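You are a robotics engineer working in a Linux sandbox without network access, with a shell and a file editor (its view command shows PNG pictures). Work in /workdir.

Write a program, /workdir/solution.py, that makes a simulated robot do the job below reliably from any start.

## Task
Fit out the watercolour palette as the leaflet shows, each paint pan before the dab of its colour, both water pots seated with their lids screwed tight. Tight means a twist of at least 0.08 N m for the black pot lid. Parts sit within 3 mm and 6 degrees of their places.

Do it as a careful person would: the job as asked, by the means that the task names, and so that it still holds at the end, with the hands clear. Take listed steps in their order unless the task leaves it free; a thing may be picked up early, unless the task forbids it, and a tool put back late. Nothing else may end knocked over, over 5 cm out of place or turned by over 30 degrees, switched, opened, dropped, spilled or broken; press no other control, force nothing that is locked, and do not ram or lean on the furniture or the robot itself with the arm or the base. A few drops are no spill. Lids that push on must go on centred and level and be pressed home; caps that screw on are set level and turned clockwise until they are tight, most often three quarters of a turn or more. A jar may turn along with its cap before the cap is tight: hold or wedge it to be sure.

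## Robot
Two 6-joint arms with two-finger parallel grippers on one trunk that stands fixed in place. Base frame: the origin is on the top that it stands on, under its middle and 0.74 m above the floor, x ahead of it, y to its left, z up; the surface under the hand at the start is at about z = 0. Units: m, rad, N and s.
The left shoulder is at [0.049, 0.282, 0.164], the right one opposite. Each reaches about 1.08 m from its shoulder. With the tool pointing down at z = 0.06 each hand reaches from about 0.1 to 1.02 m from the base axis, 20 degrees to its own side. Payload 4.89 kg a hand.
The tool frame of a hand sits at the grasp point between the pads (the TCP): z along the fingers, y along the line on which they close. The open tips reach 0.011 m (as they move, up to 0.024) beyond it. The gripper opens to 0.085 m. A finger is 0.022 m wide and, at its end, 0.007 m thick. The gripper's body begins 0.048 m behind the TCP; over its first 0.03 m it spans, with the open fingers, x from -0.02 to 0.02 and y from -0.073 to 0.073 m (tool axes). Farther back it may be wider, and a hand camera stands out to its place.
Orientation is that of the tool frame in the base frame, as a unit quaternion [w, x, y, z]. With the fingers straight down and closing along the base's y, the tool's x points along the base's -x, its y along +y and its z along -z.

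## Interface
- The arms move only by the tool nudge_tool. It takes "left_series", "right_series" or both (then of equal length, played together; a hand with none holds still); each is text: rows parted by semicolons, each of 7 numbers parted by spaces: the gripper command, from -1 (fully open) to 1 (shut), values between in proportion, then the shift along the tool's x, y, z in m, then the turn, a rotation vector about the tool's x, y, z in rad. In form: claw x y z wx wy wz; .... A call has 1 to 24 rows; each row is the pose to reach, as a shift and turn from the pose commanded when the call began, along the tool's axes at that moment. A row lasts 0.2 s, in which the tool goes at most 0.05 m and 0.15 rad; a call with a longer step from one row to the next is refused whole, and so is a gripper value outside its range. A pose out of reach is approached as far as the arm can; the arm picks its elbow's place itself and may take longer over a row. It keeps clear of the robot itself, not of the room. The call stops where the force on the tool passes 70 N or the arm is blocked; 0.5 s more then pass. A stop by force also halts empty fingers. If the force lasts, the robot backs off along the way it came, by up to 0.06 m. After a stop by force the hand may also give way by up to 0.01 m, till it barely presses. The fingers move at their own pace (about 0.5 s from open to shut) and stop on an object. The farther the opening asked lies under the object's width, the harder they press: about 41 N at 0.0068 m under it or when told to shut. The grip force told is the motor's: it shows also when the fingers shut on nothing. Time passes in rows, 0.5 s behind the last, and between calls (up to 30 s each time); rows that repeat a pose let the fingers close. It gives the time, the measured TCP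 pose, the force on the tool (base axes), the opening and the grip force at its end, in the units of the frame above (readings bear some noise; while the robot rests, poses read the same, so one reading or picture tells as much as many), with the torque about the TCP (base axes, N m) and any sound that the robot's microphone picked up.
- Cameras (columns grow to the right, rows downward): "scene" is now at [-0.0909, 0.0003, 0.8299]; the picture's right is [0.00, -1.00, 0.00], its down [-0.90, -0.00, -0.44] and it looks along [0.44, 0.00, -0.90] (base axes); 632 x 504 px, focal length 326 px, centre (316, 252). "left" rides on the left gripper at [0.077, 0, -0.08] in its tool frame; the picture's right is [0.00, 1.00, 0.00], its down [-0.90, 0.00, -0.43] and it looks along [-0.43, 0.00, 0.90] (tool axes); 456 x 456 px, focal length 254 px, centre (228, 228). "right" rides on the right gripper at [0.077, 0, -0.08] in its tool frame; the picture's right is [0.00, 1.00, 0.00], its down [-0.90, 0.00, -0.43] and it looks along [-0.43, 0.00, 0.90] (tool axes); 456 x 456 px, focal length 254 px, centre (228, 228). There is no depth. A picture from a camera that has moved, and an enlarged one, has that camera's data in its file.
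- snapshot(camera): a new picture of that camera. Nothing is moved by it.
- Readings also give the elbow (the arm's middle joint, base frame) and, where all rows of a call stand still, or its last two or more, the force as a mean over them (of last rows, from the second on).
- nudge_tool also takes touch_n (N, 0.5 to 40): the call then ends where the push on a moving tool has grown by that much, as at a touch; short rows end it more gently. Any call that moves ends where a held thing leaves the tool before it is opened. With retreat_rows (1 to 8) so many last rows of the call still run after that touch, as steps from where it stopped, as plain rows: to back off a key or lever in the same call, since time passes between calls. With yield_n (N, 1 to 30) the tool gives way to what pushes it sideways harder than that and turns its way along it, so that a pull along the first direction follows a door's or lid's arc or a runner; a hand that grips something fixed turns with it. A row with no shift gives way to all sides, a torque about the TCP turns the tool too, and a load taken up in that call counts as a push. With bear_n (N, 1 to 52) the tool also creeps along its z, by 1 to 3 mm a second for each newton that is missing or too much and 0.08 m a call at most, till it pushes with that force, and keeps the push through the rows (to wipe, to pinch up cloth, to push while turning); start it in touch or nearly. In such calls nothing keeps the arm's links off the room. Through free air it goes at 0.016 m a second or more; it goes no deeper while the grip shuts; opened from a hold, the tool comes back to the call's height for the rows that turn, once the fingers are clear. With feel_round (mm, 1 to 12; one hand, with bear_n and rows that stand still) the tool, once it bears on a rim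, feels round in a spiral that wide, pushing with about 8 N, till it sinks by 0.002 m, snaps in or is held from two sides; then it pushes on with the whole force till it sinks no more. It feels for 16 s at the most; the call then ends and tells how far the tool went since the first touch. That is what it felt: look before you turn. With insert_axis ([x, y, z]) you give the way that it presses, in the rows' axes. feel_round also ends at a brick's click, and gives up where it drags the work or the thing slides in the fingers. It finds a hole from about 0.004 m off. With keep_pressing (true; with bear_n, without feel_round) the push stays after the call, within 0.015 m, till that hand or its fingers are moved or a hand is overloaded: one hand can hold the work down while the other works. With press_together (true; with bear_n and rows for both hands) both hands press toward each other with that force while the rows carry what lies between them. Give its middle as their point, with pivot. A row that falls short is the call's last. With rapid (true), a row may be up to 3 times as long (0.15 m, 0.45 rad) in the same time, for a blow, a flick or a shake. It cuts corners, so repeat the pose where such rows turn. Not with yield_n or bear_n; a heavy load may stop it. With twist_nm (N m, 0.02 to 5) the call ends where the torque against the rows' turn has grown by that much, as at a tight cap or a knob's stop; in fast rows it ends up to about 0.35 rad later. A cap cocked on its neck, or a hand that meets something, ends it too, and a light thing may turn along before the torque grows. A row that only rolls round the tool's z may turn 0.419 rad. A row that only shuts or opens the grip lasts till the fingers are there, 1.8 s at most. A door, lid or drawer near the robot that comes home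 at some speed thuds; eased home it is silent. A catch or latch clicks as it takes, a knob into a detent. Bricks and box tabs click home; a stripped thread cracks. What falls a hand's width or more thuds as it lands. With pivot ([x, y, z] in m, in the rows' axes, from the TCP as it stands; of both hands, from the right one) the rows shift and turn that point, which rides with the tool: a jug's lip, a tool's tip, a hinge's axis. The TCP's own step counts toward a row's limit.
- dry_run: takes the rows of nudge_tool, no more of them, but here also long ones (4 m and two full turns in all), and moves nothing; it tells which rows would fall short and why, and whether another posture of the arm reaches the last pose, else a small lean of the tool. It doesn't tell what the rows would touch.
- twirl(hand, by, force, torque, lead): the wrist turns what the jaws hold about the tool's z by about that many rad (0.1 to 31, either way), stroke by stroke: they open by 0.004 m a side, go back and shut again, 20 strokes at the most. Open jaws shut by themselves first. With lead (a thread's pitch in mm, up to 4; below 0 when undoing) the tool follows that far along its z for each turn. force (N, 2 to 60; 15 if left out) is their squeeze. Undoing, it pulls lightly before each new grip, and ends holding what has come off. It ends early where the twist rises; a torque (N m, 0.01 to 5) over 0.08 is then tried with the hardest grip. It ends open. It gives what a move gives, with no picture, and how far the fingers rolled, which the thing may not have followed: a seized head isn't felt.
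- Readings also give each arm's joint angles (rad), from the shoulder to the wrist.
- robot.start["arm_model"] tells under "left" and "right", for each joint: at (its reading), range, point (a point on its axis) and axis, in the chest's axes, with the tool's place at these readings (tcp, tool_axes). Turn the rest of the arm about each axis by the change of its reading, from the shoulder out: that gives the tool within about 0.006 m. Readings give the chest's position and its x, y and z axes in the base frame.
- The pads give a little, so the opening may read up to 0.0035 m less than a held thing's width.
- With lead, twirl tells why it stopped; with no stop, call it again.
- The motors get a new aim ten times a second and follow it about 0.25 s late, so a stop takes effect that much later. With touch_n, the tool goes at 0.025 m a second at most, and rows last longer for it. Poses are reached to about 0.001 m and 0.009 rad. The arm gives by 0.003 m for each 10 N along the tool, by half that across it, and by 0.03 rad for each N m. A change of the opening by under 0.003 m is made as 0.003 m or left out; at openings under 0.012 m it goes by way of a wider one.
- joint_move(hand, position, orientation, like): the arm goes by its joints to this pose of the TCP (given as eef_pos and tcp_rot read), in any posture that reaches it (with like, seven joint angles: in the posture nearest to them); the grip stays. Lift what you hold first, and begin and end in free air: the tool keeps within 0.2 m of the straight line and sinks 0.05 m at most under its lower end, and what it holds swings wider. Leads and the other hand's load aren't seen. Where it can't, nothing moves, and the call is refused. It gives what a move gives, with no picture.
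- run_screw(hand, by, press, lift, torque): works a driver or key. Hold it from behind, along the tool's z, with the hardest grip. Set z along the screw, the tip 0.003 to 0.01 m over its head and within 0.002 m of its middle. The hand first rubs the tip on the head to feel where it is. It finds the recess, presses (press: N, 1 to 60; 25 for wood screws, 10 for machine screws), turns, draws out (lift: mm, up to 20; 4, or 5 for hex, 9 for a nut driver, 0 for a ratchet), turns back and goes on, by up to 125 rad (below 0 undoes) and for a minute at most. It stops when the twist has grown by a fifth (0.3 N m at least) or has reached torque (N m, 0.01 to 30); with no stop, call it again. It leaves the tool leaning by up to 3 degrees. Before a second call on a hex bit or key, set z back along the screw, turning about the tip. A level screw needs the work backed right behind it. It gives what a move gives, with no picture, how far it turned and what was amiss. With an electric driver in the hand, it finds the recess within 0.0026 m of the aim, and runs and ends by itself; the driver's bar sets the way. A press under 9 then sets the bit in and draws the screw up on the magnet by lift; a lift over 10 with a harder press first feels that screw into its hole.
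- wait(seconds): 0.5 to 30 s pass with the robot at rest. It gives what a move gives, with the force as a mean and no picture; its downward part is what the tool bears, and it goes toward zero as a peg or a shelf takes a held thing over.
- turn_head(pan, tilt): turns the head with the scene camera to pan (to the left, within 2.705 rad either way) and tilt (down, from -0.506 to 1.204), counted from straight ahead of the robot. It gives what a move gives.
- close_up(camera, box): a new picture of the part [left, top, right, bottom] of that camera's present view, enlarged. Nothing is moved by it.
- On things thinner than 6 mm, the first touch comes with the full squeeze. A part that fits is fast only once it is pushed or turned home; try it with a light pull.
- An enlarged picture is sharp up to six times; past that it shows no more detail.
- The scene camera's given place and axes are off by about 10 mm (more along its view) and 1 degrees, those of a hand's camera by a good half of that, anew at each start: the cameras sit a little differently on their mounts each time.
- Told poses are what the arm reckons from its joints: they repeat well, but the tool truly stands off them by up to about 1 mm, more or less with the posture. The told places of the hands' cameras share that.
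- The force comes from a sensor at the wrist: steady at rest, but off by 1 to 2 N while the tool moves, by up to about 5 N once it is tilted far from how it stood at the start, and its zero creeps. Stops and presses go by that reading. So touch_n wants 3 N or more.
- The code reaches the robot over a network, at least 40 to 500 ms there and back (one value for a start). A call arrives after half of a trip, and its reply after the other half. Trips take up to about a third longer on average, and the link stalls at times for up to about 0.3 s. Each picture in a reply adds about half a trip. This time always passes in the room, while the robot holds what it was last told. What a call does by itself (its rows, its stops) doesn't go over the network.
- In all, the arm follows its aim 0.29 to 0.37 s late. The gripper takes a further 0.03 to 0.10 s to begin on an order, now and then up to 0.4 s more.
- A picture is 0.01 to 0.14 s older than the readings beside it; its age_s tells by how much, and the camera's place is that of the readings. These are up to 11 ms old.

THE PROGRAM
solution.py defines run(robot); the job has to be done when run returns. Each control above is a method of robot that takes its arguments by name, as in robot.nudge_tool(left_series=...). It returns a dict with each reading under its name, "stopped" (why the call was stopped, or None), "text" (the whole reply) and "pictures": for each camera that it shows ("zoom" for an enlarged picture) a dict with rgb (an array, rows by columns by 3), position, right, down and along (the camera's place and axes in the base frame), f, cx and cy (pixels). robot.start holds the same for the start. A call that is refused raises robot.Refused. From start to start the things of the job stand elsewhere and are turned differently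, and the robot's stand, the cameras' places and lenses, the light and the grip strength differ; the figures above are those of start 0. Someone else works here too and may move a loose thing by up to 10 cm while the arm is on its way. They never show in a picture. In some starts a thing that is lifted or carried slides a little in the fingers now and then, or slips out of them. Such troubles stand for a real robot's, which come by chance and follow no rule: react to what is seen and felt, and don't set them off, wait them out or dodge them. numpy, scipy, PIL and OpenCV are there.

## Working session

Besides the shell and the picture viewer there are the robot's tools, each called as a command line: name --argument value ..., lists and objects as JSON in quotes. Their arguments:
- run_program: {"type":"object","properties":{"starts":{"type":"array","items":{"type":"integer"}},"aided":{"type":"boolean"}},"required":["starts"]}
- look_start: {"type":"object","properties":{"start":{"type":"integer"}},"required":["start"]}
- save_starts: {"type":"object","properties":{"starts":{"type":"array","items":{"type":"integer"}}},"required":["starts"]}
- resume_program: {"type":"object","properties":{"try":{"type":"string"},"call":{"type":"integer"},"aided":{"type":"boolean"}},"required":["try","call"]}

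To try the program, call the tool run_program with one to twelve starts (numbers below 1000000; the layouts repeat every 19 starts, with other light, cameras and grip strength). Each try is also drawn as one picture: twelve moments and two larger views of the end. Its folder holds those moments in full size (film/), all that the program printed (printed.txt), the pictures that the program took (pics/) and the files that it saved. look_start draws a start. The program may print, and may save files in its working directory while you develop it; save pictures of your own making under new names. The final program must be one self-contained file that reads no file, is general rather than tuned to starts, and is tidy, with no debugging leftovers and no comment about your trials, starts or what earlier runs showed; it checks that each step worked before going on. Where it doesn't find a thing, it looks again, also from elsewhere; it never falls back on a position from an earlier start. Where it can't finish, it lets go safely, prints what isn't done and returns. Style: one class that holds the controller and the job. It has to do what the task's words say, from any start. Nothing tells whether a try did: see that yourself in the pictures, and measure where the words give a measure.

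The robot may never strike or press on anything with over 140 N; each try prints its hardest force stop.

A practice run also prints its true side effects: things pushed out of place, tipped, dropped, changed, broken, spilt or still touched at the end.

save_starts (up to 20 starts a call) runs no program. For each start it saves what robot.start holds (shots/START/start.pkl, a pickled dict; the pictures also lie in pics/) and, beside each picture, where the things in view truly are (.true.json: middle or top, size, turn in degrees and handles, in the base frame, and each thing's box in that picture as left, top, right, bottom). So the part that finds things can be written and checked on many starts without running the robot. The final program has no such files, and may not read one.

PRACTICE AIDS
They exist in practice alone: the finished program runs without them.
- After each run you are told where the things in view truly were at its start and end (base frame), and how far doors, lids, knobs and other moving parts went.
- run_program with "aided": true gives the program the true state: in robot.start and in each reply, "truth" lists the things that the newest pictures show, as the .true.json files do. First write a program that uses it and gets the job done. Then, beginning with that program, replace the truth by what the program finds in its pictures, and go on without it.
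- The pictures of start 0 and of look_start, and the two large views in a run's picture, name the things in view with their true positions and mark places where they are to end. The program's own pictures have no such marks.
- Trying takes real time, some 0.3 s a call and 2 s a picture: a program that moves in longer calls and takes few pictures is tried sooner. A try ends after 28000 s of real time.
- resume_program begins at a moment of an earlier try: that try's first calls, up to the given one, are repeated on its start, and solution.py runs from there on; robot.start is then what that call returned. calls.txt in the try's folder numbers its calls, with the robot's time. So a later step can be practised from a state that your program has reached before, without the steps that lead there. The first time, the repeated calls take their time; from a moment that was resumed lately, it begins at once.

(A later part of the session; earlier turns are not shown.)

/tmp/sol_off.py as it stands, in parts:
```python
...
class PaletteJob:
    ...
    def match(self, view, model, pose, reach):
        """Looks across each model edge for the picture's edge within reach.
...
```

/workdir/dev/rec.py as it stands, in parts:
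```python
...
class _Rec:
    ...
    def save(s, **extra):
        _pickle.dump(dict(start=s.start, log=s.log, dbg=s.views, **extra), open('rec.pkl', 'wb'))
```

View /workdir/runs/020_start108/film.png

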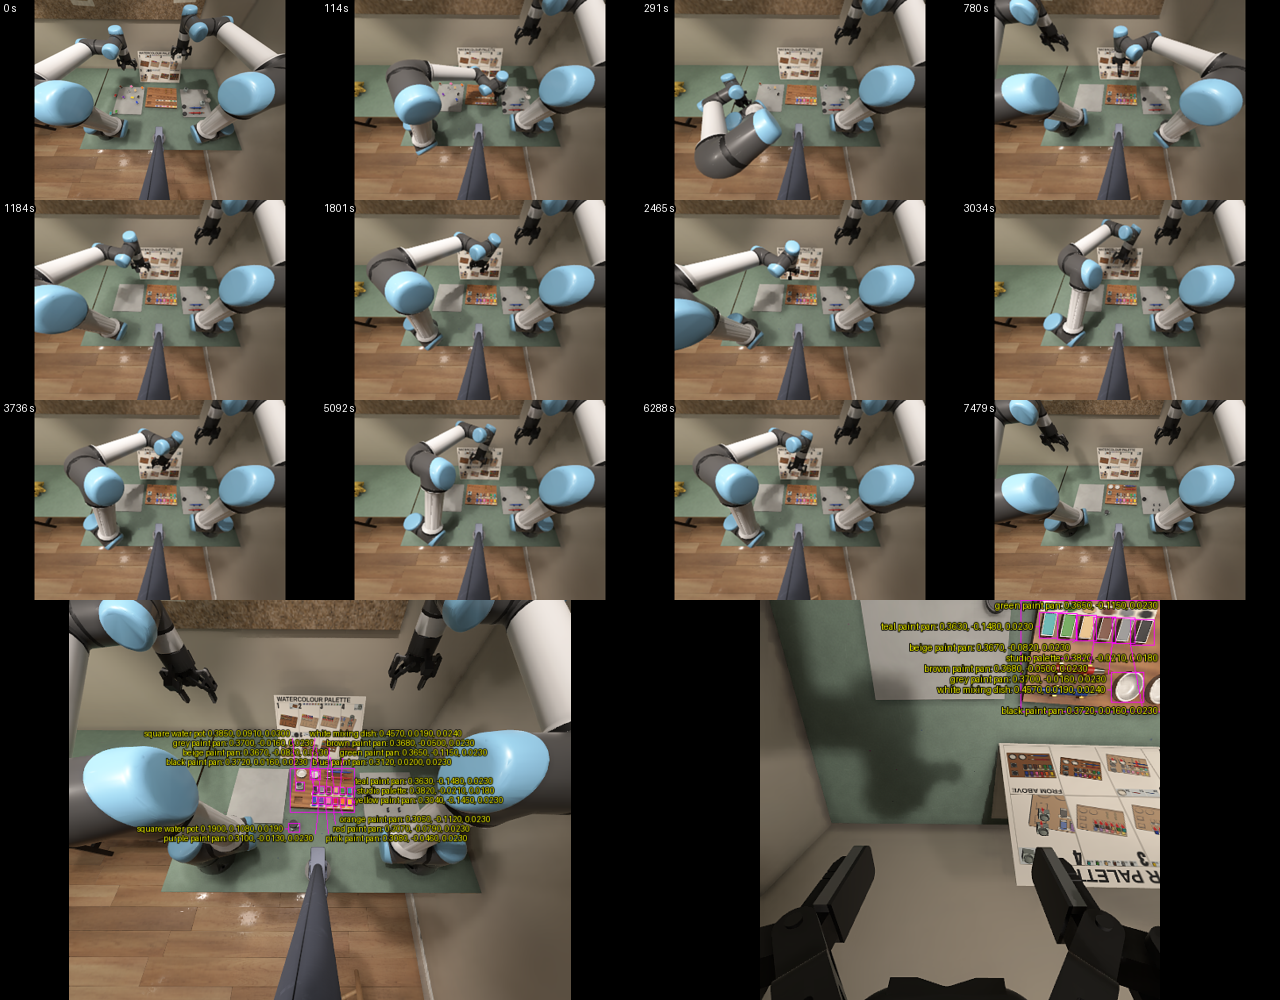

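```bash
cd /workdir; grep -n "water pot" runs/020_start108/log.txt | head -3; awk '/PLAN water pot 1 try 1 /{f=1} f' runs/020_start108/log.txt | grep -v "go FAILED\|  palette ag" | cut -c1-230 | head -170
```

```text
1300: 5607 #5386 PLAN water pot 1 try 1 pot@[379  90  30] tilt 0 NONE cpu 32.6
1305: 5651 #5409 PLAN water pot 1 try 2 pot@[379  90  30] tilt 0 NONE cpu 35.3
1310: 5692 #5430 PLAN water pot 1 try 3 pot@[379  90  30] tilt 1 NONE cpu 36.0
 5607 #5386 PLAN water pot 1 try 1 pot@[379  90  30] tilt 0 NONE cpu 32.6
 5651 #5409 confirm pan@[478 115  10] tilt 86 None ag 0.62 n 211 d[-0.4  -0.66  0.25] r[-1.3  1.6  0.1]
 5651 #5409 confirm lid@[307  93  31] tilt 13 None ag 0.57 n 253 d[-0.52 -0.1  -0.5 ] r[ 0.7  0.5 -0.2]
 5651 #5409 STOCK [0.38 0.09 0.01] r0.13 views 3 cpu 1 gone [] new 0 [] missing {}
 5651 #5409 PLAN water pot 1 try 2 pot@[379  90  30] tilt 0 NONE cpu 35.3
 5692 #5430 confirm pan@[478 115   9] tilt 84 None ag 0.73 n 237 d[-0.17  0.43 -0.79] r[2.3 1.3 0.4]
 5692 #5430 confirm lid@[307  93  30] tilt 13 None ag 0.60 n 253 d[-0.35  0.11 -1.2 ] r[ 0.1 -0.9 -0. ]
 5692 #5430 STOCK [0.38 0.09 0.01] r0.13 views 3 cpu 1 gone [] new 0 [] missing {}
 5692 #5430 PLAN water pot 1 try 3 pot@[379  90  30] tilt 1 NONE cpu 36.0
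 5733 #5451 confirm pan@[478 115  10] tilt 84 None ag 0.71 n 202 d[0.32 0.1  0.64] r[ 0.5 -0.7  0.2]
 5733 #5451 confirm lid@[306  93  30] tilt 13 None ag 0.61 n 252 d[-0.22 -0.07  0.12] r[ 1.5  0.4 -0.3]
 5733 #5451 STOCK [0.38 0.09 0.01] r0.13 views 3 cpu 1 gone [] new 0 [] missing {}
 5733 #5451 PLAN water pot 1 try 4 pot@[379  90  30] tilt 0 NONE cpu 36.2
 5774 #5472 confirm pan@[478 115   9] tilt 84 None ag 0.74 n 248 d[ 0.14  0.05 -0.63] r[-0.2 -1.5 -0.7]
 5774 #5472 confirm lid@[306  93  29] tilt 10 None ag 0.58 n 240 d[ 0.13  0.22 -0.62] r[-0.  -2.8 -0. ]
 5774 #5472 STOCK [0.38 0.09 0.01] r0.13 views 3 cpu 1 gone [] new 0 [] missing {}
 5774 #5472 PLAN water pot 1 try 5 pot@[379  90  30] tilt 0 NONE cpu 37.3
 5816 #5494 confirm pan@[478 115  10] tilt 84 None ag 0.70 n 285 d[-0.09  0.05  0.64] r[0.4 1.2 0.3]
 5816 #5494 confirm lid@[306  93  28] tilt 10 None ag 0.61 n 252 d[-0.15 -0.58 -1.04] r[ 0.5 -0.4 -0.1]
 5816 #5494 STOCK [0.38 0.09 0.01] r0.13 views 3 cpu 1 gone [] new 0 [] missing {}
 5816 #5494 PLAN paint pan 5 try 21 pan@[307 -15  22] tilt 4 left cost 1.13 w 0.032 lean 4/0 
 5822 #5498   again ag 0.99 d[-0.26 -0.47 -0.49] r[-2.9  0.2  0.4]
 5831 #5506   held ag [0.82 0.81 0.8  0.82 0.65 0.58] d[ 0.01 -1.24  1.56] r[-0.1 -0.5 -0.1]
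 5838 #5511   push 1.8s d[ 0.1 -0.1 -3.3] r[-0.1 -0.2  0.1] []
 5839 #5512   press d[-0.4  -0.29 -2.79] r[-0.3  0.  -0.4] F [-3.  -1.2  7.1] calls 5
 5843 #5516   again ag 0.99 d[ 0.68  0.64 -0.53] r[ 0.5  0.5 -0.8]
 5843 #5517 PLAN water pot 1 try 6 pot@[379  90  30] tilt 0 NONE cpu 35.8
 5886 #5538 confirm pan@[478 115   9] tilt 84 None ag 0.67 n 212 d[ 0.13  0.06 -0.14] r[-0.3 -0.8 -0.1]
 5886 #5538 confirm lid@[306  93  28] tilt 10 None ag 0.62 n 253 d[ 0.04 -0.01 -0.29] r[-0.4  0.7  0.1]
 5886 #5538 STOCK [0.38 0.09 0.01] r0.13 views 3 cpu 1 gone [] new 0 [] missing {}
 5886 #5538 PLAN water pot 1 try 7 pot@[379  90  30] tilt 0 NONE cpu 41.1
 5928 #5560 confirm pan@[478 115   9] tilt 83 None ag 0.69 n 209 d[-0.12  0.05 -0.17] r[0.5 0.7 0.3]
 5928 #5560 confirm lid@[307  93  28] tilt 9 None ag 0.63 n 254 d[ 0.34 -0.    0.2 ] r[-0.2 -1.2  0. ]
 5928 #5560 STOCK [0.38 0.09 0.01] r0.13 views 3 cpu 1 gone [] new 0 [] missing {}
 5928 #5560 PLAN water pot 1 try 8 pot@[379  90  30] tilt 0 NONE cpu 37.6
 5969 #5581 confirm pan@[478 115   9] tilt 83 None ag 0.61 n 140 d[ 0.19  0.02 -0.12] r[ 0.2 -2.  -0.7]
 5969 #5581 confirm lid@[307  93  29] tilt 10 None ag 0.64 n 254 d[-0.09  0.08  0.76] r[ 1.1  0.6 -0.2]
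 5969 #5581 STOCK [0.38 0.09 0.01] r0.13 views 3 cpu 1 gone [] new 0 [] missing {}
 5969 #5581 PLAN water pot 1 try 9 pot@[379  90  30] tilt 1 NONE cpu 42.0
 6010 #5602 confirm pan@[478 115  10] tilt 83 None ag 0.66 n 179 d[-0.14 -0.12  0.31] r[-0.2  0.8  0.5]
 6010 #5602 confirm lid@[307  93  29] tilt 9 None ag 0.65 n 255 d[ 0.17 -0.14 -0.57] r[-2.2 -1.2  0.3]
 6010 #5602 STOCK [0.38 0.09 0.01] r0.13 views 3 cpu 1 gone [] new 0 [] missing {}
 6010 #5602 PLAN water pot 1 try 10 pot@[379  90  30] tilt 0 NONE cpu 42.5
 6051 #5623 confirm pan@[478 115   9] tilt 86 None ag 0.64 n 211 d[-0.22 -0.49 -0.38] r[-2.6  1.1  0.2]
 6051 #5623 confirm lid@[307  93  28] tilt 8 None ag 0.62 n 257 d[-0.1  -0.04 -0.76] r[ 0.2 -0.9 -0. ]
 6051 #5623 STOCK [0.38 0.09 0.01] r0.13 views 3 cpu 1 gone [] new 0 [] missing {}
 6051 #5623 PLAN water pot 1 try 11 pot@[379  90  29] tilt 0 NONE cpu 43.7
 6093 #5645 confirm pan@[478 115   9] tilt 84 None ag 0.75 n 240 d[0.21 0.36 0.15] r[ 2.3  0.1 -0.1]
 6093 #5645 confirm lid@[307  93  28] tilt 6 None ag 0.61 n 255 d[0.28 0.15 0.2 ] r[ 0.5 -1.9 -0.1]
 6093 #5645 STOCK [0.38 0.09 0.01] r0.13 views 3 cpu 1 gone [] new 0 [] missing {}
 6093 #5645 PLAN water pot 1 try 12 pot@[379  90  30] tilt 1 NONE cpu 44.8
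 6134 #5666 confirm pan@[478 115  10] tilt 84 None ag 0.71 n 203 d[-0.19 -0.1   0.53] r[-0.2 -0.2  0.4]
 6134 #5666 confirm lid@[307  93  28] tilt 5 None ag 0.62 n 233 d[ 0.43 -0.03  0.42] r[ 0.6 -1.3 -0.1]
 6134 #5666 STOCK [0.38 0.09 0.01] r0.13 views 3 cpu 1 gone [] new 0 [] missing {}
 6134 #5666 PLAN water pot 1 try 13 pot@[379  90  30] tilt 0 NONE cpu 44.8
 6175 #5687 confirm pan@[478 115   9] tilt 84 None ag 0.74 n 245 d[ 0.14  0.19 -0.4 ] r[ 0.1 -0.1 -0.3]
 6175 #5687 confirm lid@[308  93  29] tilt 5 None ag 0.60 n 232 d[0.32 0.69 0.29] r[ 1.1  0.3 -0.1]
 6175 #5687 STOCK [0.38 0.09 0.01] r0.13 views 3 cpu 1 gone [] new 0 [] missing {}
 6175 #5687 PLAN water pot 1 try 14 pot@[379  90  30] tilt 0 NONE cpu 43.6
 6217 #5709 confirm pan@[478 115  10] tilt 83 None ag 0.69 n 282 d[0.13 0.02 0.33] r[ 0.4 -0.3 -0. ]
 6217 #5709 confirm lid@[308  93  28] tilt 6 None ag 0.63 n 237 d[ 0.3  -0.05 -0.95] r[ 3.1 -1.9 -0.3]
 6217 #5709 STOCK [0.38 0.09 0.01] r0.13 views 3 cpu 1 gone [] new 0 [] missing {}
 6217 #5709 PLAN water pot 1 try 15 pot@[379  90  30] tilt 0 NONE cpu 42.7
 6258 #5730 confirm pan@[478 115   9] tilt 84 None ag 0.65 n 217 d[-0.13 -0.06 -0.3 ] r[-1.1  0.1 -0.1]
 6258 #5730 confirm lid@[308  94  27] tilt 5 None ag 0.65 n 234 d[ 0.28  0.23 -0.35] r[-0.5 -0.6 -0. ]
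 6258 #5730 STOCK [0.38 0.09 0.01] r0.13 views 3 cpu 1 gone [] new 0 [] missing {}
 6258 #5730 PLAN water pot 1 try 16 pot@[379  90  30] tilt 0 NONE cpu 38.9
 6299 #5751 confirm pan@[478 115  10] tilt 84 None ag 0.70 n 208 d[-0.03  0.08  0.22] r[ 0.5 -0.8 -0.5]
 6299 #5751 confirm lid@[308  94  28] tilt 4 None ag 0.64 n 253 d[0.03 0.01 0.74] r[-0.6 -0.3  0. ]
 6299 #5751 STOCK [0.38 0.09 0.01] r0.13 views 3 cpu 1 gone [] new 0 [] missing {}
 6299 #5751 PLAN water pot 1 try 17 pot@[379  90  30] tilt 0 NONE cpu 41.8
 6340 #5772 confirm pan@[478 116   9] tilt 83 None ag 0.62 n 136 d[ 0.37  0.4  -0.86] r[ 0.8 -0.6 -0.1]
 6340 #5772 confirm lid@[309  94  28] tilt 3 None ag 0.66 n 239 d[ 0.19  0.06 -0.59] r[-1.1 -1.3 -0. ]
 6340 #5772 STOCK [0.38 0.09 0.01] r0.13 views 3 cpu 1 gone [] new 0 [] missing {}
 6340 #5772 PLAN water pot 1 try 18 pot@[379  90  29] tilt 0 NONE cpu 38.9
 6381 #5793 confirm pan@[478 115   9] tilt 83 None ag 0.65 n 177 d[-0.21 -0.24  0.19] r[-0.1  0.6  0.7]
 6381 #5793 confirm lid@[309  94  27] tilt 3 None ag 0.62 n 255 d[ 0.24 -0.19 -0.46] r[-0.3 -2.1 -0.1]
 6381 #5793 STOCK [0.38 0.09 0.01] r0.13 views 3 cpu 1 gone [] new 0 [] missing {}
 6381 #5793 PLAN water pot 1 try 19 pot@[379  90  30] tilt 0 NONE cpu 40.4
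 6422 #5814 confirm pan@[478 115   9] tilt 86 None ag 0.62 n 211 d[-0.27 -0.68  0.28] r[-3.1  1.3 -0.2]
 6422 #5814 confirm lid@[309  93  28] tilt 4 None ag 0.66 n 259 d[ 0.59 -0.11  0.66] r[ 0.2 -0.7 -0. ]
 6422 #5814 STOCK [0.38 0.09 0.01] r0.13 views 3 cpu 1 gone [] new 0 [] missing {}
 6422 #5814 PLAN water pot 1 try 20 pot@[379  90  29] tilt 0 NONE cpu 42.9
 6463 #5835 confirm pan@[478 115  10] tilt 84 None ag 0.74 n 245 d[0.06 0.23 0.3 ] r[ 2.7 -0.3  0.1]
 6463 #5835 confirm lid@[310  94  29] tilt 4 None ag 0.64 n 258 d[0.55 0.13 0.95] r[ 0.7 -0.5  0. ]
 6463 #5835 STOCK [0.38 0.09 0.01] r0.13 views 3 cpu 1 gone [] new 0 [] missing {}
 6463 #5835 PLAN water pot 1 try 21 pot@[379  90  30] tilt 0 NONE cpu 43.5
 6504 #5856 confirm pan@[478 115   9] tilt 85 None ag 0.68 n 201 d[ 0.14 -0.   -0.11] r[-1.4 -0.4  0.8]
 6504 #5856 confirm lid@[311  94  29] tilt 6 None ag 0.64 n 236 d[0.84 0.41 0.55] r[ 0.3 -2.1 -0.1]
 6504 #5856 STOCK [0.38 0.09 0.01] r0.13 views 3 cpu 1 gone [] new 0 [] missing {}
 6504 #5856 PLAN water pot 1 try 22 pot@[379  90  30] tilt 1 NONE cpu 42.6
 6545 #5877 confirm pan@[478 115  10] tilt 84 None ag 0.75 n 243 d[-0.16  0.23  0.21] r[ 1.3 -0.5 -0.8]
 6545 #5877 confirm lid@[311  95  30] tilt 6 None ag 0.66 n 234 d[0.01 0.6  0.81] r[1.3 1.  0.2]
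 6545 #5877 STOCK [0.38 0.09 0.01] r0.13 views 3 cpu 1 gone [] new 0 [] missing {}
 6545 #5877 PLAN water pot 1 try 23 pot@[379  90  30] tilt 0 NONE cpu 41.3
 6586 #5898 confirm pan@[478 115   9] tilt 84 None ag 0.70 n 248 d[ 0.27  0.05 -0.23] r[-0.1 -0.   0.1]
 6586 #5898 confirm lid@[311  94  30] tilt 6 None ag 0.61 n 249 d[ 0.19 -0.23 -0.31] r[-0.   0.1  0. ]
 6586 #5898 STOCK [0.38 0.09 0.01] r0.13 views 3 cpu 1 gone [] new 0 [] missing {}
 6586 #5898 PLAN water pot 1 try 24 pot@[379  90  30] tilt 0 NONE cpu 36.8
 6628 #5920 confirm pan@[478 115  10] tilt 84 None ag 0.66 n 218 d[-0.33 -0.16  0.26] r[-0.6 -0.4 -0.2]
 6628 #5920 confirm lid@[311  94  29] tilt 8 None ag 0.65 n 234 d[-0.13 -0.07 -0.39] r[ 0.3 -1.5 -0.1]
 6628 #5920 STOCK [0.38 0.09 0.01] r0.13 views 3 cpu 1 gone [] new 0 [] missing {}
 6628 #5920 PLAN lid of water pot 2 try 1 lid@[311  94  29] tilt 8 right cost 0.53 w 0.037 lean 8/0 
 6639 #5927   again ag 0.68 d[0.2  1.27 0.04] r[-0.4 -0.2 -0.1]
 6658 #5953 STOCK [0.31 0.1  0.01] r0.13 views 3 cpu 3 gone [] new 1 ['lid@[307  93  40] tilt 13 ag 0.69 ev 0.13'] missing {}
 6658 #5953   pick FAILED
 6658 #5953 PLAN lid of water pot 2 try 2 lid@[307  93  40] tilt 13 right cost 0.54 w 0.037 lean 13/0 
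 6672 #5960   again ag 0.72 d[1.4  0.67 0.07] r[-1.3 -0.7  0.3]
 6679 #5966   STOP fell short
 6679 #5966 PLAN lid of water pot 2 try 3 lid@[308  93  40] tilt 14 right cost 0.00 w 0.037 lean 14/0 
 6681 #5968   STOP fell short
 6681 #5968 PLAN lid of water pot 2 try 4 lid@[308  93  40] tilt 14 right cost 0.01 w 0.037 lean 14/0 
 6683 #5970   STOP stopped in row 6 (right hand): the force on the tool passed its limit at 75 N (the readings are from after the stop); the commanded pose is now the me
 6683 #5970 PLAN lid of water pot 2 try 5 lid@[308  93  40] tilt 14 right cost 0.00 w 0.037 lean 14/0 STAGE [0.19 0.11 0.01] tilt 0
 6687 #5974   held ag [0.81 0.81 0.9  0.82 0.83 0.82] d[ 0.01  0.35 -1.62] r[ 0.1  0.5 -0. ]
 6690 #5975   press FAILED d[-0.26  0.03 24.01] r[-0.2  0.2  0.1] F [-0.3  0.   1.7] calls 1
 6694 #5979   again ag 0.65 d[ 0.81  2.62 -0.01] r[-0.3  0.   0. ]
 6694 #5979 PLAN lid of water pot 2 try 6 lid@[190 112   7] tilt 0 right cost 0.52 w 0.037 lean 0/0 
 6697 #5983   again ag 0.65 d[1.32 0.11 0.05] r[ 0.2  0.1 -0. ]
 6717 #6009 STOCK [0.19 0.11 0.01] r0.13 views 3 cpu 3 gone [] new 0 [] missing {'lid': 1}
 6717 #6009   pick FAILED
 6732 #6031 confirm pot@[384  89  30] tilt 0 water pot 2 ag 0.28 n 143 d[0. 0. 0.] r[0. 0. 0.]
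 6732 #6031 STOCK [0.19 0.11 0.01] r0.20 views 3 cpu 12 gone ['pot@[384  89  30] tilt 0'] new 0 [] missing {'pot': 1, 'lid': 1}
 6756 #6052 confirm pan@[478 114  11] tilt 85 None ag 0.66 n 353 d[ 0.39 -0.91  0.82] r[-0.6 -1.3  0.6]
 6756 #6052 STOCK [0.35 0.29 0.01] r0.22 views 3 cpu 11 gone [] new 0 [] missing {'pot': 1, 'lid': 1}
 6784 #6076 confirm brush@[ 217 -333   23] tilt 0 None ag 0.72 n 389 d[0.27 0.24 0.16] r[-0.4 -0.   0.2]
 6784 #6076 STOCK [ 0.33 -0.34  0.01] r0.22 views 3 cpu 12 gone [] new 0 [] missing {'pot': 1, 'lid': 1}
 6808 #6097 confirm pan@[478 114  11] tilt 85 None ag 0.53 n 119 d[0. 0. 0.] r[0. 0. 0.]
 6808 #6097 STOCK [ 0.38 -0.02  0.01] r0.20 views 3 cpu 13 gone ['pan@[478 114  11] tilt 85'] new 2 ['pan@[313  20  23] tilt 1 ag 0.95 ev 0.33', 'pot@[384  91  33] tilt 85 ag 0.80 ev 0.15'] missing {'lid': 1}
 6835 #6120 STOCK [0.22 0.5  0.01] r0.20 views 3 cpu 6 gone [] new 0 [] missing {'lid': 1}
 6854 #6141 STOCK [0.22 0.2  0.01] r0.20 views 3 cpu 5 gone [] new 0 [] missing {'lid': 1}
 6874 #6164 STOCK [ 0.22 -0.2   0.01] r0.20 views 3 cpu 6 gone [] new 0 [] missing {'lid': 1}
 6890 #6185 STOCK [ 0.22 -0.5   0.01] r0.20 views 3 cpu 5 gone [] new 0 [] missing {'lid': 1}
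 6910 #6209 STOCK [0.48 0.5  0.01] r0.20 views 3 cpu 4 gone [] new 0 [] missing {'lid': 1}
 6927 #6231 STOCK [0.48 0.2  0.01] r0.20 views 3 cpu 5 gone [] new 1 ['lid@[608   9  18] tilt 92 ag 0.66 ev 0.13'] missing {}
 6927 #6231 PLAN lid of water pot 2 try 7 lid@[608   9  18] tilt 92 NONE
 6927 #6231 PLAN water pot 2 try 2 pot@[385  90  33] tilt 80 right cost 1.69 w 0.036 lean 50/30 STAGE [0.39 0.21 0.03] tilt 0
 6941 #6237   again ag 0.93 d[-0.18  1.71 -1.43] r[-0.1  0.3  0.7]
 6953 #6245   held ag [0.83 0.83 0.83 0.83 0.82 0.69] d[0.   0.37 1.08] r[-0.2  0.2  0.2]
 6958 #6248   press d[-0.02 -0.15 -0.37] r[-0.3 -0.1  0.1] F [0.1 0.  0.8] calls 3
 6962 #6252   again ag 0.62 d[-0.04  0.34 -0.49] r[-0.1  0.2  0.7]
 6962 #6252 PLAN water pot 2 try 3 pot@[392 215  27] tilt 0 right cost 0.99 w 0.036 lean 0/0 
 6966 #6256   again ag 0.76 d[-0.22 -0.72 -0.15] r[ 0.5 -0.5 -0.5]
 6975 #6264   held ag [0.52 0.52 0.52 0.52 0.51 0.56] d[0.02 0.33 0.63] r[0.2 0.3 0.1]
 6982 #6269   push 1.7s d[ 0.1  0.3 -0.3] r[-0.2 -0.2 -0.2] []
 6983 #6270   press d[ 0.44  0.34 -1.55] r[0.1 0.  0.2] F [-1.1 -1.5  7.9] calls 5
 6988 #6274   again ag 0.77 d[-0.01 -0.26 -0.68] r[0.2 0.1 0.4]
 6988 #6275 PLAN lid of water pot 2 try 8 lid@[608   9  18] tilt 92 NONE
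 6996 #6289 confirm lid@[608   9  18] tilt 92 None ag 0.52 n 155 d[0. 0. 0.] r[0. 0. 0.]
 6996 #6289 STOCK [0.61 0.01 0.01] r0.13 views 2 cpu 3 gone ['lid@[608   9  18] tilt 92'] new 1 ['lid@[639  64  17] tilt 89 ag 0.62 ev 0.12'] missing {}
 6996 #6289 PLAN lid of water pot 2 try 9 lid@[639  64  17] tilt 89 NONE
 6996 #6289 PLAN lid of water pot 2 try 10 lid@[639  64  17] tilt 89 NONE
 7002 #6296 PLAN lid of water pot 2 try 11 lid@[639  64  17] tilt 89 NONE
 7009 #6310 confirm lid@[639  64  17] tilt 89 None ag 0.51 n 214 d[0. 0. 0.] r[0. 0. 0.]
 7009 #6310 STOCK [0.64 0.06 0.01] r0.13 views 2 cpu 4 gone ['lid@[639  64  17] tilt 89'] new 1 ['lid@[643  63  18] tilt 91 ag 0.62 ev 0.13'] missing {}
 7009 #6310 PLAN lid of water pot 2 try 12 lid@[643  63  18] tilt 91 NONE
 7023 #6331 confirm lid@[643  63  18] tilt 91 None ag 0.34 n 320 d[0. 0. 0.] r[0. 0. 0.]
 7023 #6331 STOCK [0.64 0.06 0.01] r0.13 views 3 cpu 4 gone ['lid@[643  63  18] tilt 91'] new 1 ['lid@[633  69  18] tilt 91 ag 0.63 ev 0.14'] missing {}
 7023 #6331 PLAN lid of water pot 2 try 13 lid@[633  69  18] tilt 91 NONE
 7037 #6352 confirm lid@[633  69  18] tilt 91 None ag 0.44 n 311 d[0. 0. 0.] r[0. 0. 0.]
 7037 #6352 STOCK [0.63 0.07 0.01] r0.13 views 3 cpu 6 gone ['lid@[633  69  18] tilt 91'] new 1 ['lid@[630  66  19] tilt 87 ag 0.65 ev 0.13'] missing {}
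 7037 #6352 PLAN lid of water pot 2 try 14 lid@[630  66  19] tilt 87 NONE
 7054 #6373 confirm lid@[630  66  19] tilt 87 None ag 0.52 n 266 d[0. 0. 0.] r[0. 0. 0.]
 7054 #6373 STOCK [0.63 0.07 0.01] r0.13 views 3 cpu 5 gone ['lid@[630  66  19] tilt 87'] new 0 [] missing {'lid': 1}
 7070 #6395 STOCK [0.63 0.07 0.01] r0.20 views 3 cpu 6 gone [] new 0 [] missing {'lid': 1}
 7090 #6418 STOCK [0.35 0.29 0.01] r0.22 views 3 cpu 5 gone [] new 0 [] missing {'lid': 1}
 7109 #6441 STOCK [ 0.33 -0.34  0.01] r0.22 views 3 cpu 6 gone [] new 0 [] missing {'lid': 1}
 7126 #6462 STOCK [ 0.38 -0.02  0.01] r0.20 views 3 cpu 6 gone [] new 0 [] missing {'lid': 1}
 7147 #6485 STOCK [0.22 0.5  0.01] r0.20 views 3 cpu 5 gone [] new 0 [] missing {'lid': 1}
 7166 #6506 STOCK [0.22 0.2  0.01] r0.20 views 3 cpu 5 gone [] new 0 [] missing {'lid': 1}
```

```bash
cd /workdir; export OMP_NUM_THREADS=1 OPENBLAS_NUM_THREADS=1; grep -H "holds FAILED" runs/01[2-9]_*/log.txt | cut -c1-140; echo; python dev/chk.py runs/019_* 2>&1 | cut -c1-220; echo; grep -H "STOCK" runs/01[6-9]_*/log.txt | grep -E "ag 0\.[0-7]" | sed -E 's/views.*gone/gone/' | cut -c1-250
```

```text
runs/017_start1/log.txt:  427 #268   holds FAILED 0.032 0.02 at [435.2 228.4  38.5]
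runs/017_start1/log.txt:  546 #350   holds FAILED 0.032 0.02 at [384.7 246.2  84.3]
runs/017_start1/log.txt: 1171 #714   holds FAILED 0.05 0.0384 at [ 366.  -346.3   91.8]
runs/017_start4/log.txt:  338 #283   holds FAILED 0.032 0.02 at [380.8 267.8  39. ]
runs/017_start6/log.txt:  108 #91   holds FAILED 0.032 0.0204 at [215.6 518.4  23. ]
runs/018_start11/log.txt:  472 #381   holds FAILED 0.032 0.0197 at [285.9 357.5  40. ]
runs/018_start17/log.txt:  314 #201   holds FAILED 0.032 0.0199 at [356.7 437.3  84.7]
runs/018_start9/log.txt:  106 #90   holds FAILED 0.032 0.0201 at [265.7 275.8  38.2]
runs/018_start9/log.txt:  541 #442   holds FAILED 0.032 0.0201 at [294.7 369.1  48.1]
runs/019_start107/log.txt: 1029 #733   holds FAILED 0.012 0.02 at [ 287.6 -322.2   40.3]
runs/019_start108/log.txt:  296 #235   holds FAILED 0.021 0.0096 at [206.3 432.8  37. ]

019_start100 pans 1.2 tilt 0 pal 0 l0.7/1 l0.4/1 b1.0/0 b1.1/0 d1.2/0 d1.4/0 maxtries 3 {'FEEL': 2}
019_start101 pans 1.5 tilt 0 pal 0 l0.7/2 l0.5/1 b1.4/1 b1.3/0 d0.8/0 d0.9/0 maxtries 3 {'FEEL': 3, 'again': 1, 'go': 4}
019_start102 pans 1.2 tilt 0 pal 2 l0.3/1 l0.5/0 b0.8/0 b1.0/0 d1.6/0 d1.6/0 maxtries 3 {'FEEL': 1}
019_start103 pans 0.8 tilt 0 pal 1 l0.2/1 l0.4/1 b0.7/0 b1.5/0 d1.1/0 d1.2/0 maxtries 4 {'FEEL': 2}
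019_start104 pans 1.4 tilt 0 pal 0 l0.4/1 l0.6/1 b0.8/1 b0.8/0 d1.3/0 d1.1/0 maxtries 4 {'go': 1}
019_start105 pans 1.5 tilt 0 pal 0 l0.9/0 l1.2/1 b1.0/0 b0.8/1 d1.1/0 d1.2/0 maxtries 3 {'FEEL': 2, 'go': 1}
019_start106 pans 1.0 tilt 0 pal 2 l0.7/1 l0.1/1 b0.7/0 b0.7/0 d1.0/0 d0.8/0 maxtries 3 {'FEEL': 2}
019_start107 pans 1.5 tilt 0 pal 1 l1.2/2 l0.8/2 b1.3/0 b0.9/0 d0.9/0 d1.0/0 maxtries 5 {'FEEL': 2, 'holds': 1, 'again': 1}
019_start108 pans 1.1 tilt 0 pal 1 l0.9/1 l1.8/2? b0.7/0 b1.3/0 d0.9/0 d0.9/0 maxtries 24 {'FEEL': 20, 'press': 19, 'holds': 1, 'again': 1}
019_start109 pans 1.5 tilt 0 pal 1 l0.6/1 l0.7/1 b0.7/0 b1.0/0 d0.8/0 d0.6/0 maxtries 4 {'FEEL': 2, 'go': 1}

runs/019_start108/log.txt:  732 #568 STOCK [ 0.35 -0.25  0.01] r0.13 gone [] new 1 ['lid@[ 328 -239   17] tilt 3 ag 0.77 ev 0.23'] missing {}
```

```bash
cd /workdir; export OMP_NUM_THREADS=1 OPENBLAS_NUM_THREADS=1; ls -la runs/020_start108/ | head; du -sh runs/020_start108 runs; df -h /workdir /tmp | head; free -g; grep -E "#(5927|5960|5974|6237|6245|6252|6256|6264|6274) " runs/020_start108/log.txt | cut -c1-100
```

```text
total 792432
drwxr-xr-x  4 agent agent      4096 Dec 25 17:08 .
drwxr-xr-x 69 agent agent      4096 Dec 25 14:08 ..
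-rw-r--r--  1 agent agent    165846 Jan  1  1970 calls.txt
drwxr-xr-x  2 agent agent      4096 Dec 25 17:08 film
-rw-r--r--  1 agent agent   1285712 Jan  1  1970 film.png
-rw-r--r--  1 agent agent    136595 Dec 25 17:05 log.txt
drwxr-xr-x  2 agent agent    258048 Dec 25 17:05 pics
-rw-r--r--  1 agent agent       166 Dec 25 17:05 printed.txt
-rw-r--r--  1 agent agent 809466332 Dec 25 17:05 rec.pkl
1.8G	runs/020_start108
3.8G	runs
Filesystem      Size  Used Avail Use% Mounted on
/dev/vda        252G  7.1G   75G   9% /
/dev/vda        252G  7.1G   75G   9% /
               total        used        free      shared  buff/cache   available
Mem:               3           0           2           0           0           3
Swap:              0           0           0
 6639 #5927   again ag 0.68 d[0.2  1.27 0.04] r[-0.4 -0.2 -0.1]
 6672 #5960   again ag 0.72 d[1.4  0.67 0.07] r[-1.3 -0.7  0.3]
 6687 #5974   held ag [0.81 0.81 0.9  0.82 0.83 0.82] d[ 0.01  0.35 -1.62] r[ 0.1  0.5 -0. ]
 6941 #6237   again ag 0.93 d[-0.18  1.71 -1.43] r[-0.1  0.3  0.7]
 6953 #6245   held ag [0.83 0.83 0.83 0.83 0.82 0.69] d[0.   0.37 1.08] r[-0.2  0.2  0.2]
 6962 #6252   again ag 0.62 d[-0.04  0.34 -0.49] r[-0.1  0.2  0.7]
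 6962 #6252 PLAN water pot 2 try 3 pot@[392 215  27] tilt 0 right cost 0.99 w 0.036 lean 0/0 
 6966 #6256   again ag 0.76 d[-0.22 -0.72 -0.15] r[ 0.5 -0.5 -0.5]
 6975 #6264   held ag [0.52 0.52 0.52 0.52 0.51 0.56] d[0.02 0.33 0.63] r[0.2 0.3 0.1]
 6988 #6274   again ag 0.77 d[-0.01 -0.26 -0.68] r[0.2 0.1 0.4]
```

```bash
cd /workdir/runs/020_start108; rm rec.pkl; ls pics | sed -n '1,4p;$p'; ls pics | grep -c png; tail -3 calls.txt; python - <<'E'
import glob,re,numpy as np,cv2
from PIL import Image
fs={int(re.match(r'\d+',f.split('/')[-1]).group()):f for f in glob.glob('pics/*.png')}
ks=sorted(fs); print(ks[:5],ks[-5:])
ims=[]
for c in (5927,5960,5974,5979,5983,6237,6245,6252,6256,6264,6274,6275):
    k=c+572
    k=min(ks,key=lambda q:abs(q-k))
    im=cv2.resize(np.array(Image.open(fs[k]).convert('RGB')),(340,340)); cv2.putText(im,f'{c} {k}',(5,20),0,0.6,(255,255,0),2); ims.append(im)
Image.fromarray(np.vstack([np.hstack(ims[i:i+4]) for i in range(0,12,4)])).save('/tmp/v.png')
E
```

```text
1000_zoom.json
1000_zoom.png
1004_zoom.json
1004_zoom.png
999_zoom.png
3769
7429 7473.9 s close_up
7430 7475.5 s dry_run
7431 7478.5 s nudge_tool
[618, 620, 621, 622, 626] [7516, 7520, 7521, 7522, 7523]
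```

View /tmp/v.png

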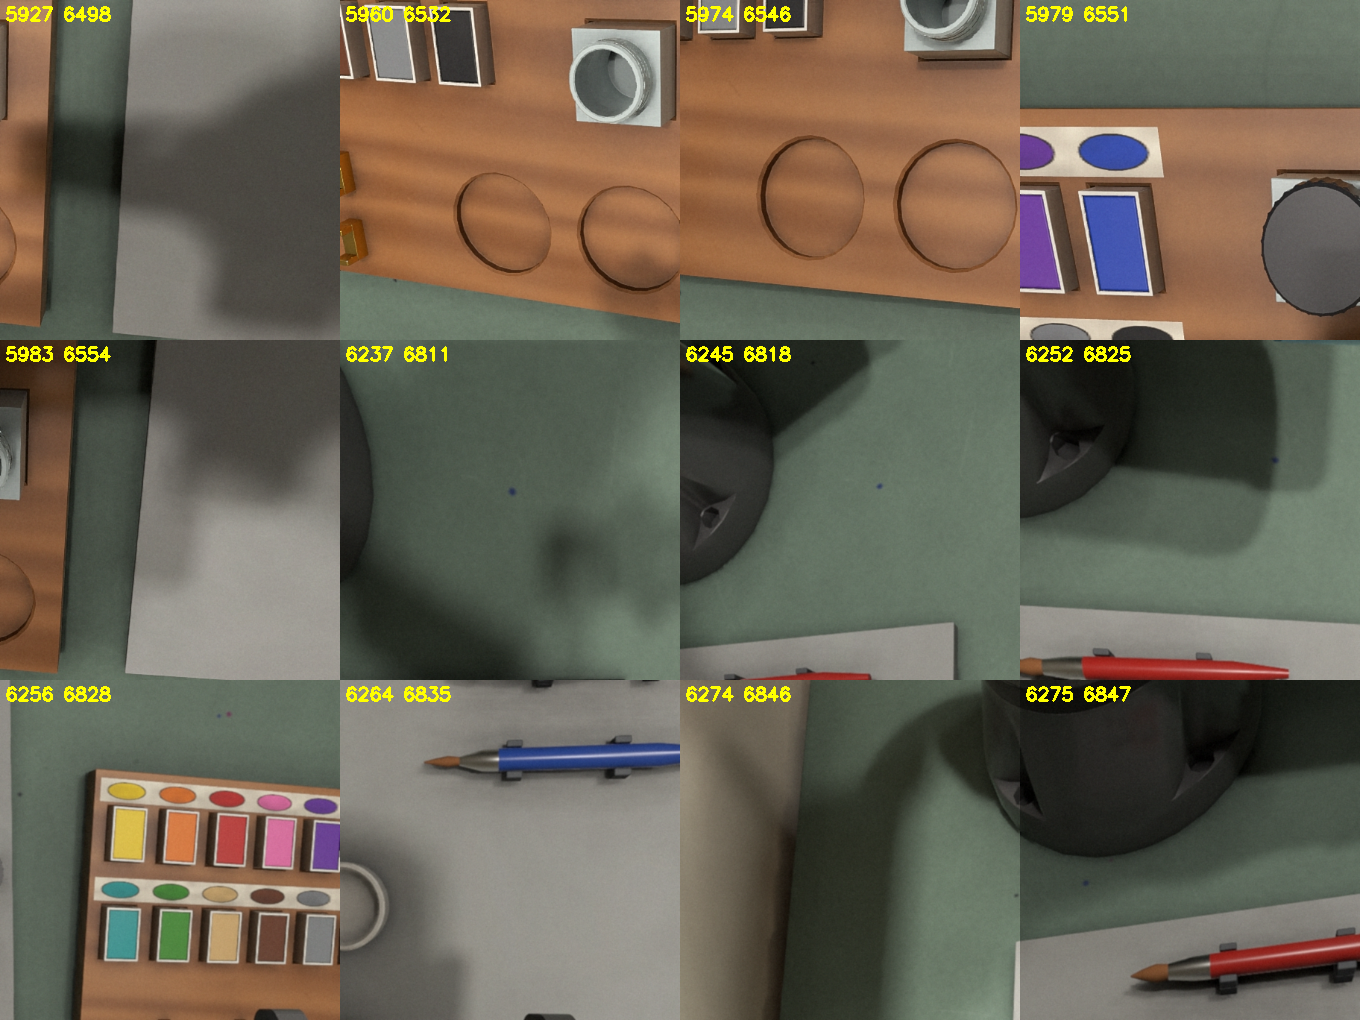

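```bash
cd /workdir/runs/020_start108; python - <<'E'
import glob,re,numpy as np,cv2
from PIL import Image
fs={int(re.match(r'\d+',f.split('/')[-1]).group()):f for f in glob.glob('pics/*.png')}
ks=sorted(fs)
calls=[l.split() for l in open('calls.txt')]
ims=[]
for c in (5927,5960,5974,5979,5983,6237,6245,6252,6256,6264,6274,6275):
    k=c+572+94
    k=min(ks,key=lambda q:abs(q-k))
    im=cv2.resize(np.array(Image.open(fs[k]).convert('RGB')),(340,340)); cv2.putText(im,f'{c} {k-c}',(5,20),0,0.6,(255,255,0),2); ims.append(im)
Image.fromarray(np.vstack([np.hstack(ims[i:i+4]) for i in range(0,12,4)])).save('/tmp/v.png')
E
grep -E "^ *[0-9]+ #(596[0-9]|597[0-9]) " log.txt | cut -c1-400
```

```text
 6672 #5960   again ag 0.72 d[1.4  0.67 0.07] r[-1.3 -0.7  0.3]
 6679 #5966   STOP fell short
 6679 #5966   go FAILED right [0.38 0.09 0.09] [ 0.  0. -1.]
 6679 #5966 PLAN lid of water pot 2 try 3 lid@[308  93  40] tilt 14 right cost 0.00 w 0.037 lean 14/0 
 6681 #5968   STOP fell short
 6681 #5968   go FAILED right [0.38 0.09 0.09] [ 0.  0. -1.]
 6681 #5968 PLAN lid of water pot 2 try 4 lid@[308  93  40] tilt 14 right cost 0.01 w 0.037 lean 14/0 
 6683 #5970   STOP stopped in row 6 (right hand): the force on the tool passed its limit at 75 N (the readings are from after the stop); the commanded pose is now the me
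 6683 #5970   go FAILED right [0.38 0.09 0.09] [ 0.  0. -1.]
 6683 #5970 PLAN lid of water pot 2 try 5 lid@[308  93  40] tilt 14 right cost 0.00 w 0.037 lean 14/0 STAGE [0.19 0.11 0.01] tilt 0
 6687 #5974   held ag [0.81 0.81 0.9  0.82 0.83 0.82] d[ 0.01  0.35 -1.62] r[ 0.1  0.5 -0. ]
 6690 #5975   press FAILED d[-0.26  0.03 24.01] r[-0.2  0.2  0.1] F [-0.3  0.   1.7] calls 1
 6694 #5979   again ag 0.65 d[ 0.81  2.62 -0.01] r[-0.3  0.   0. ]
 6694 #5979 PLAN lid of water pot 2 try 6 lid@[190 112   7] tilt 0 right cost 0.52 w 0.037 lean 0/0 
```

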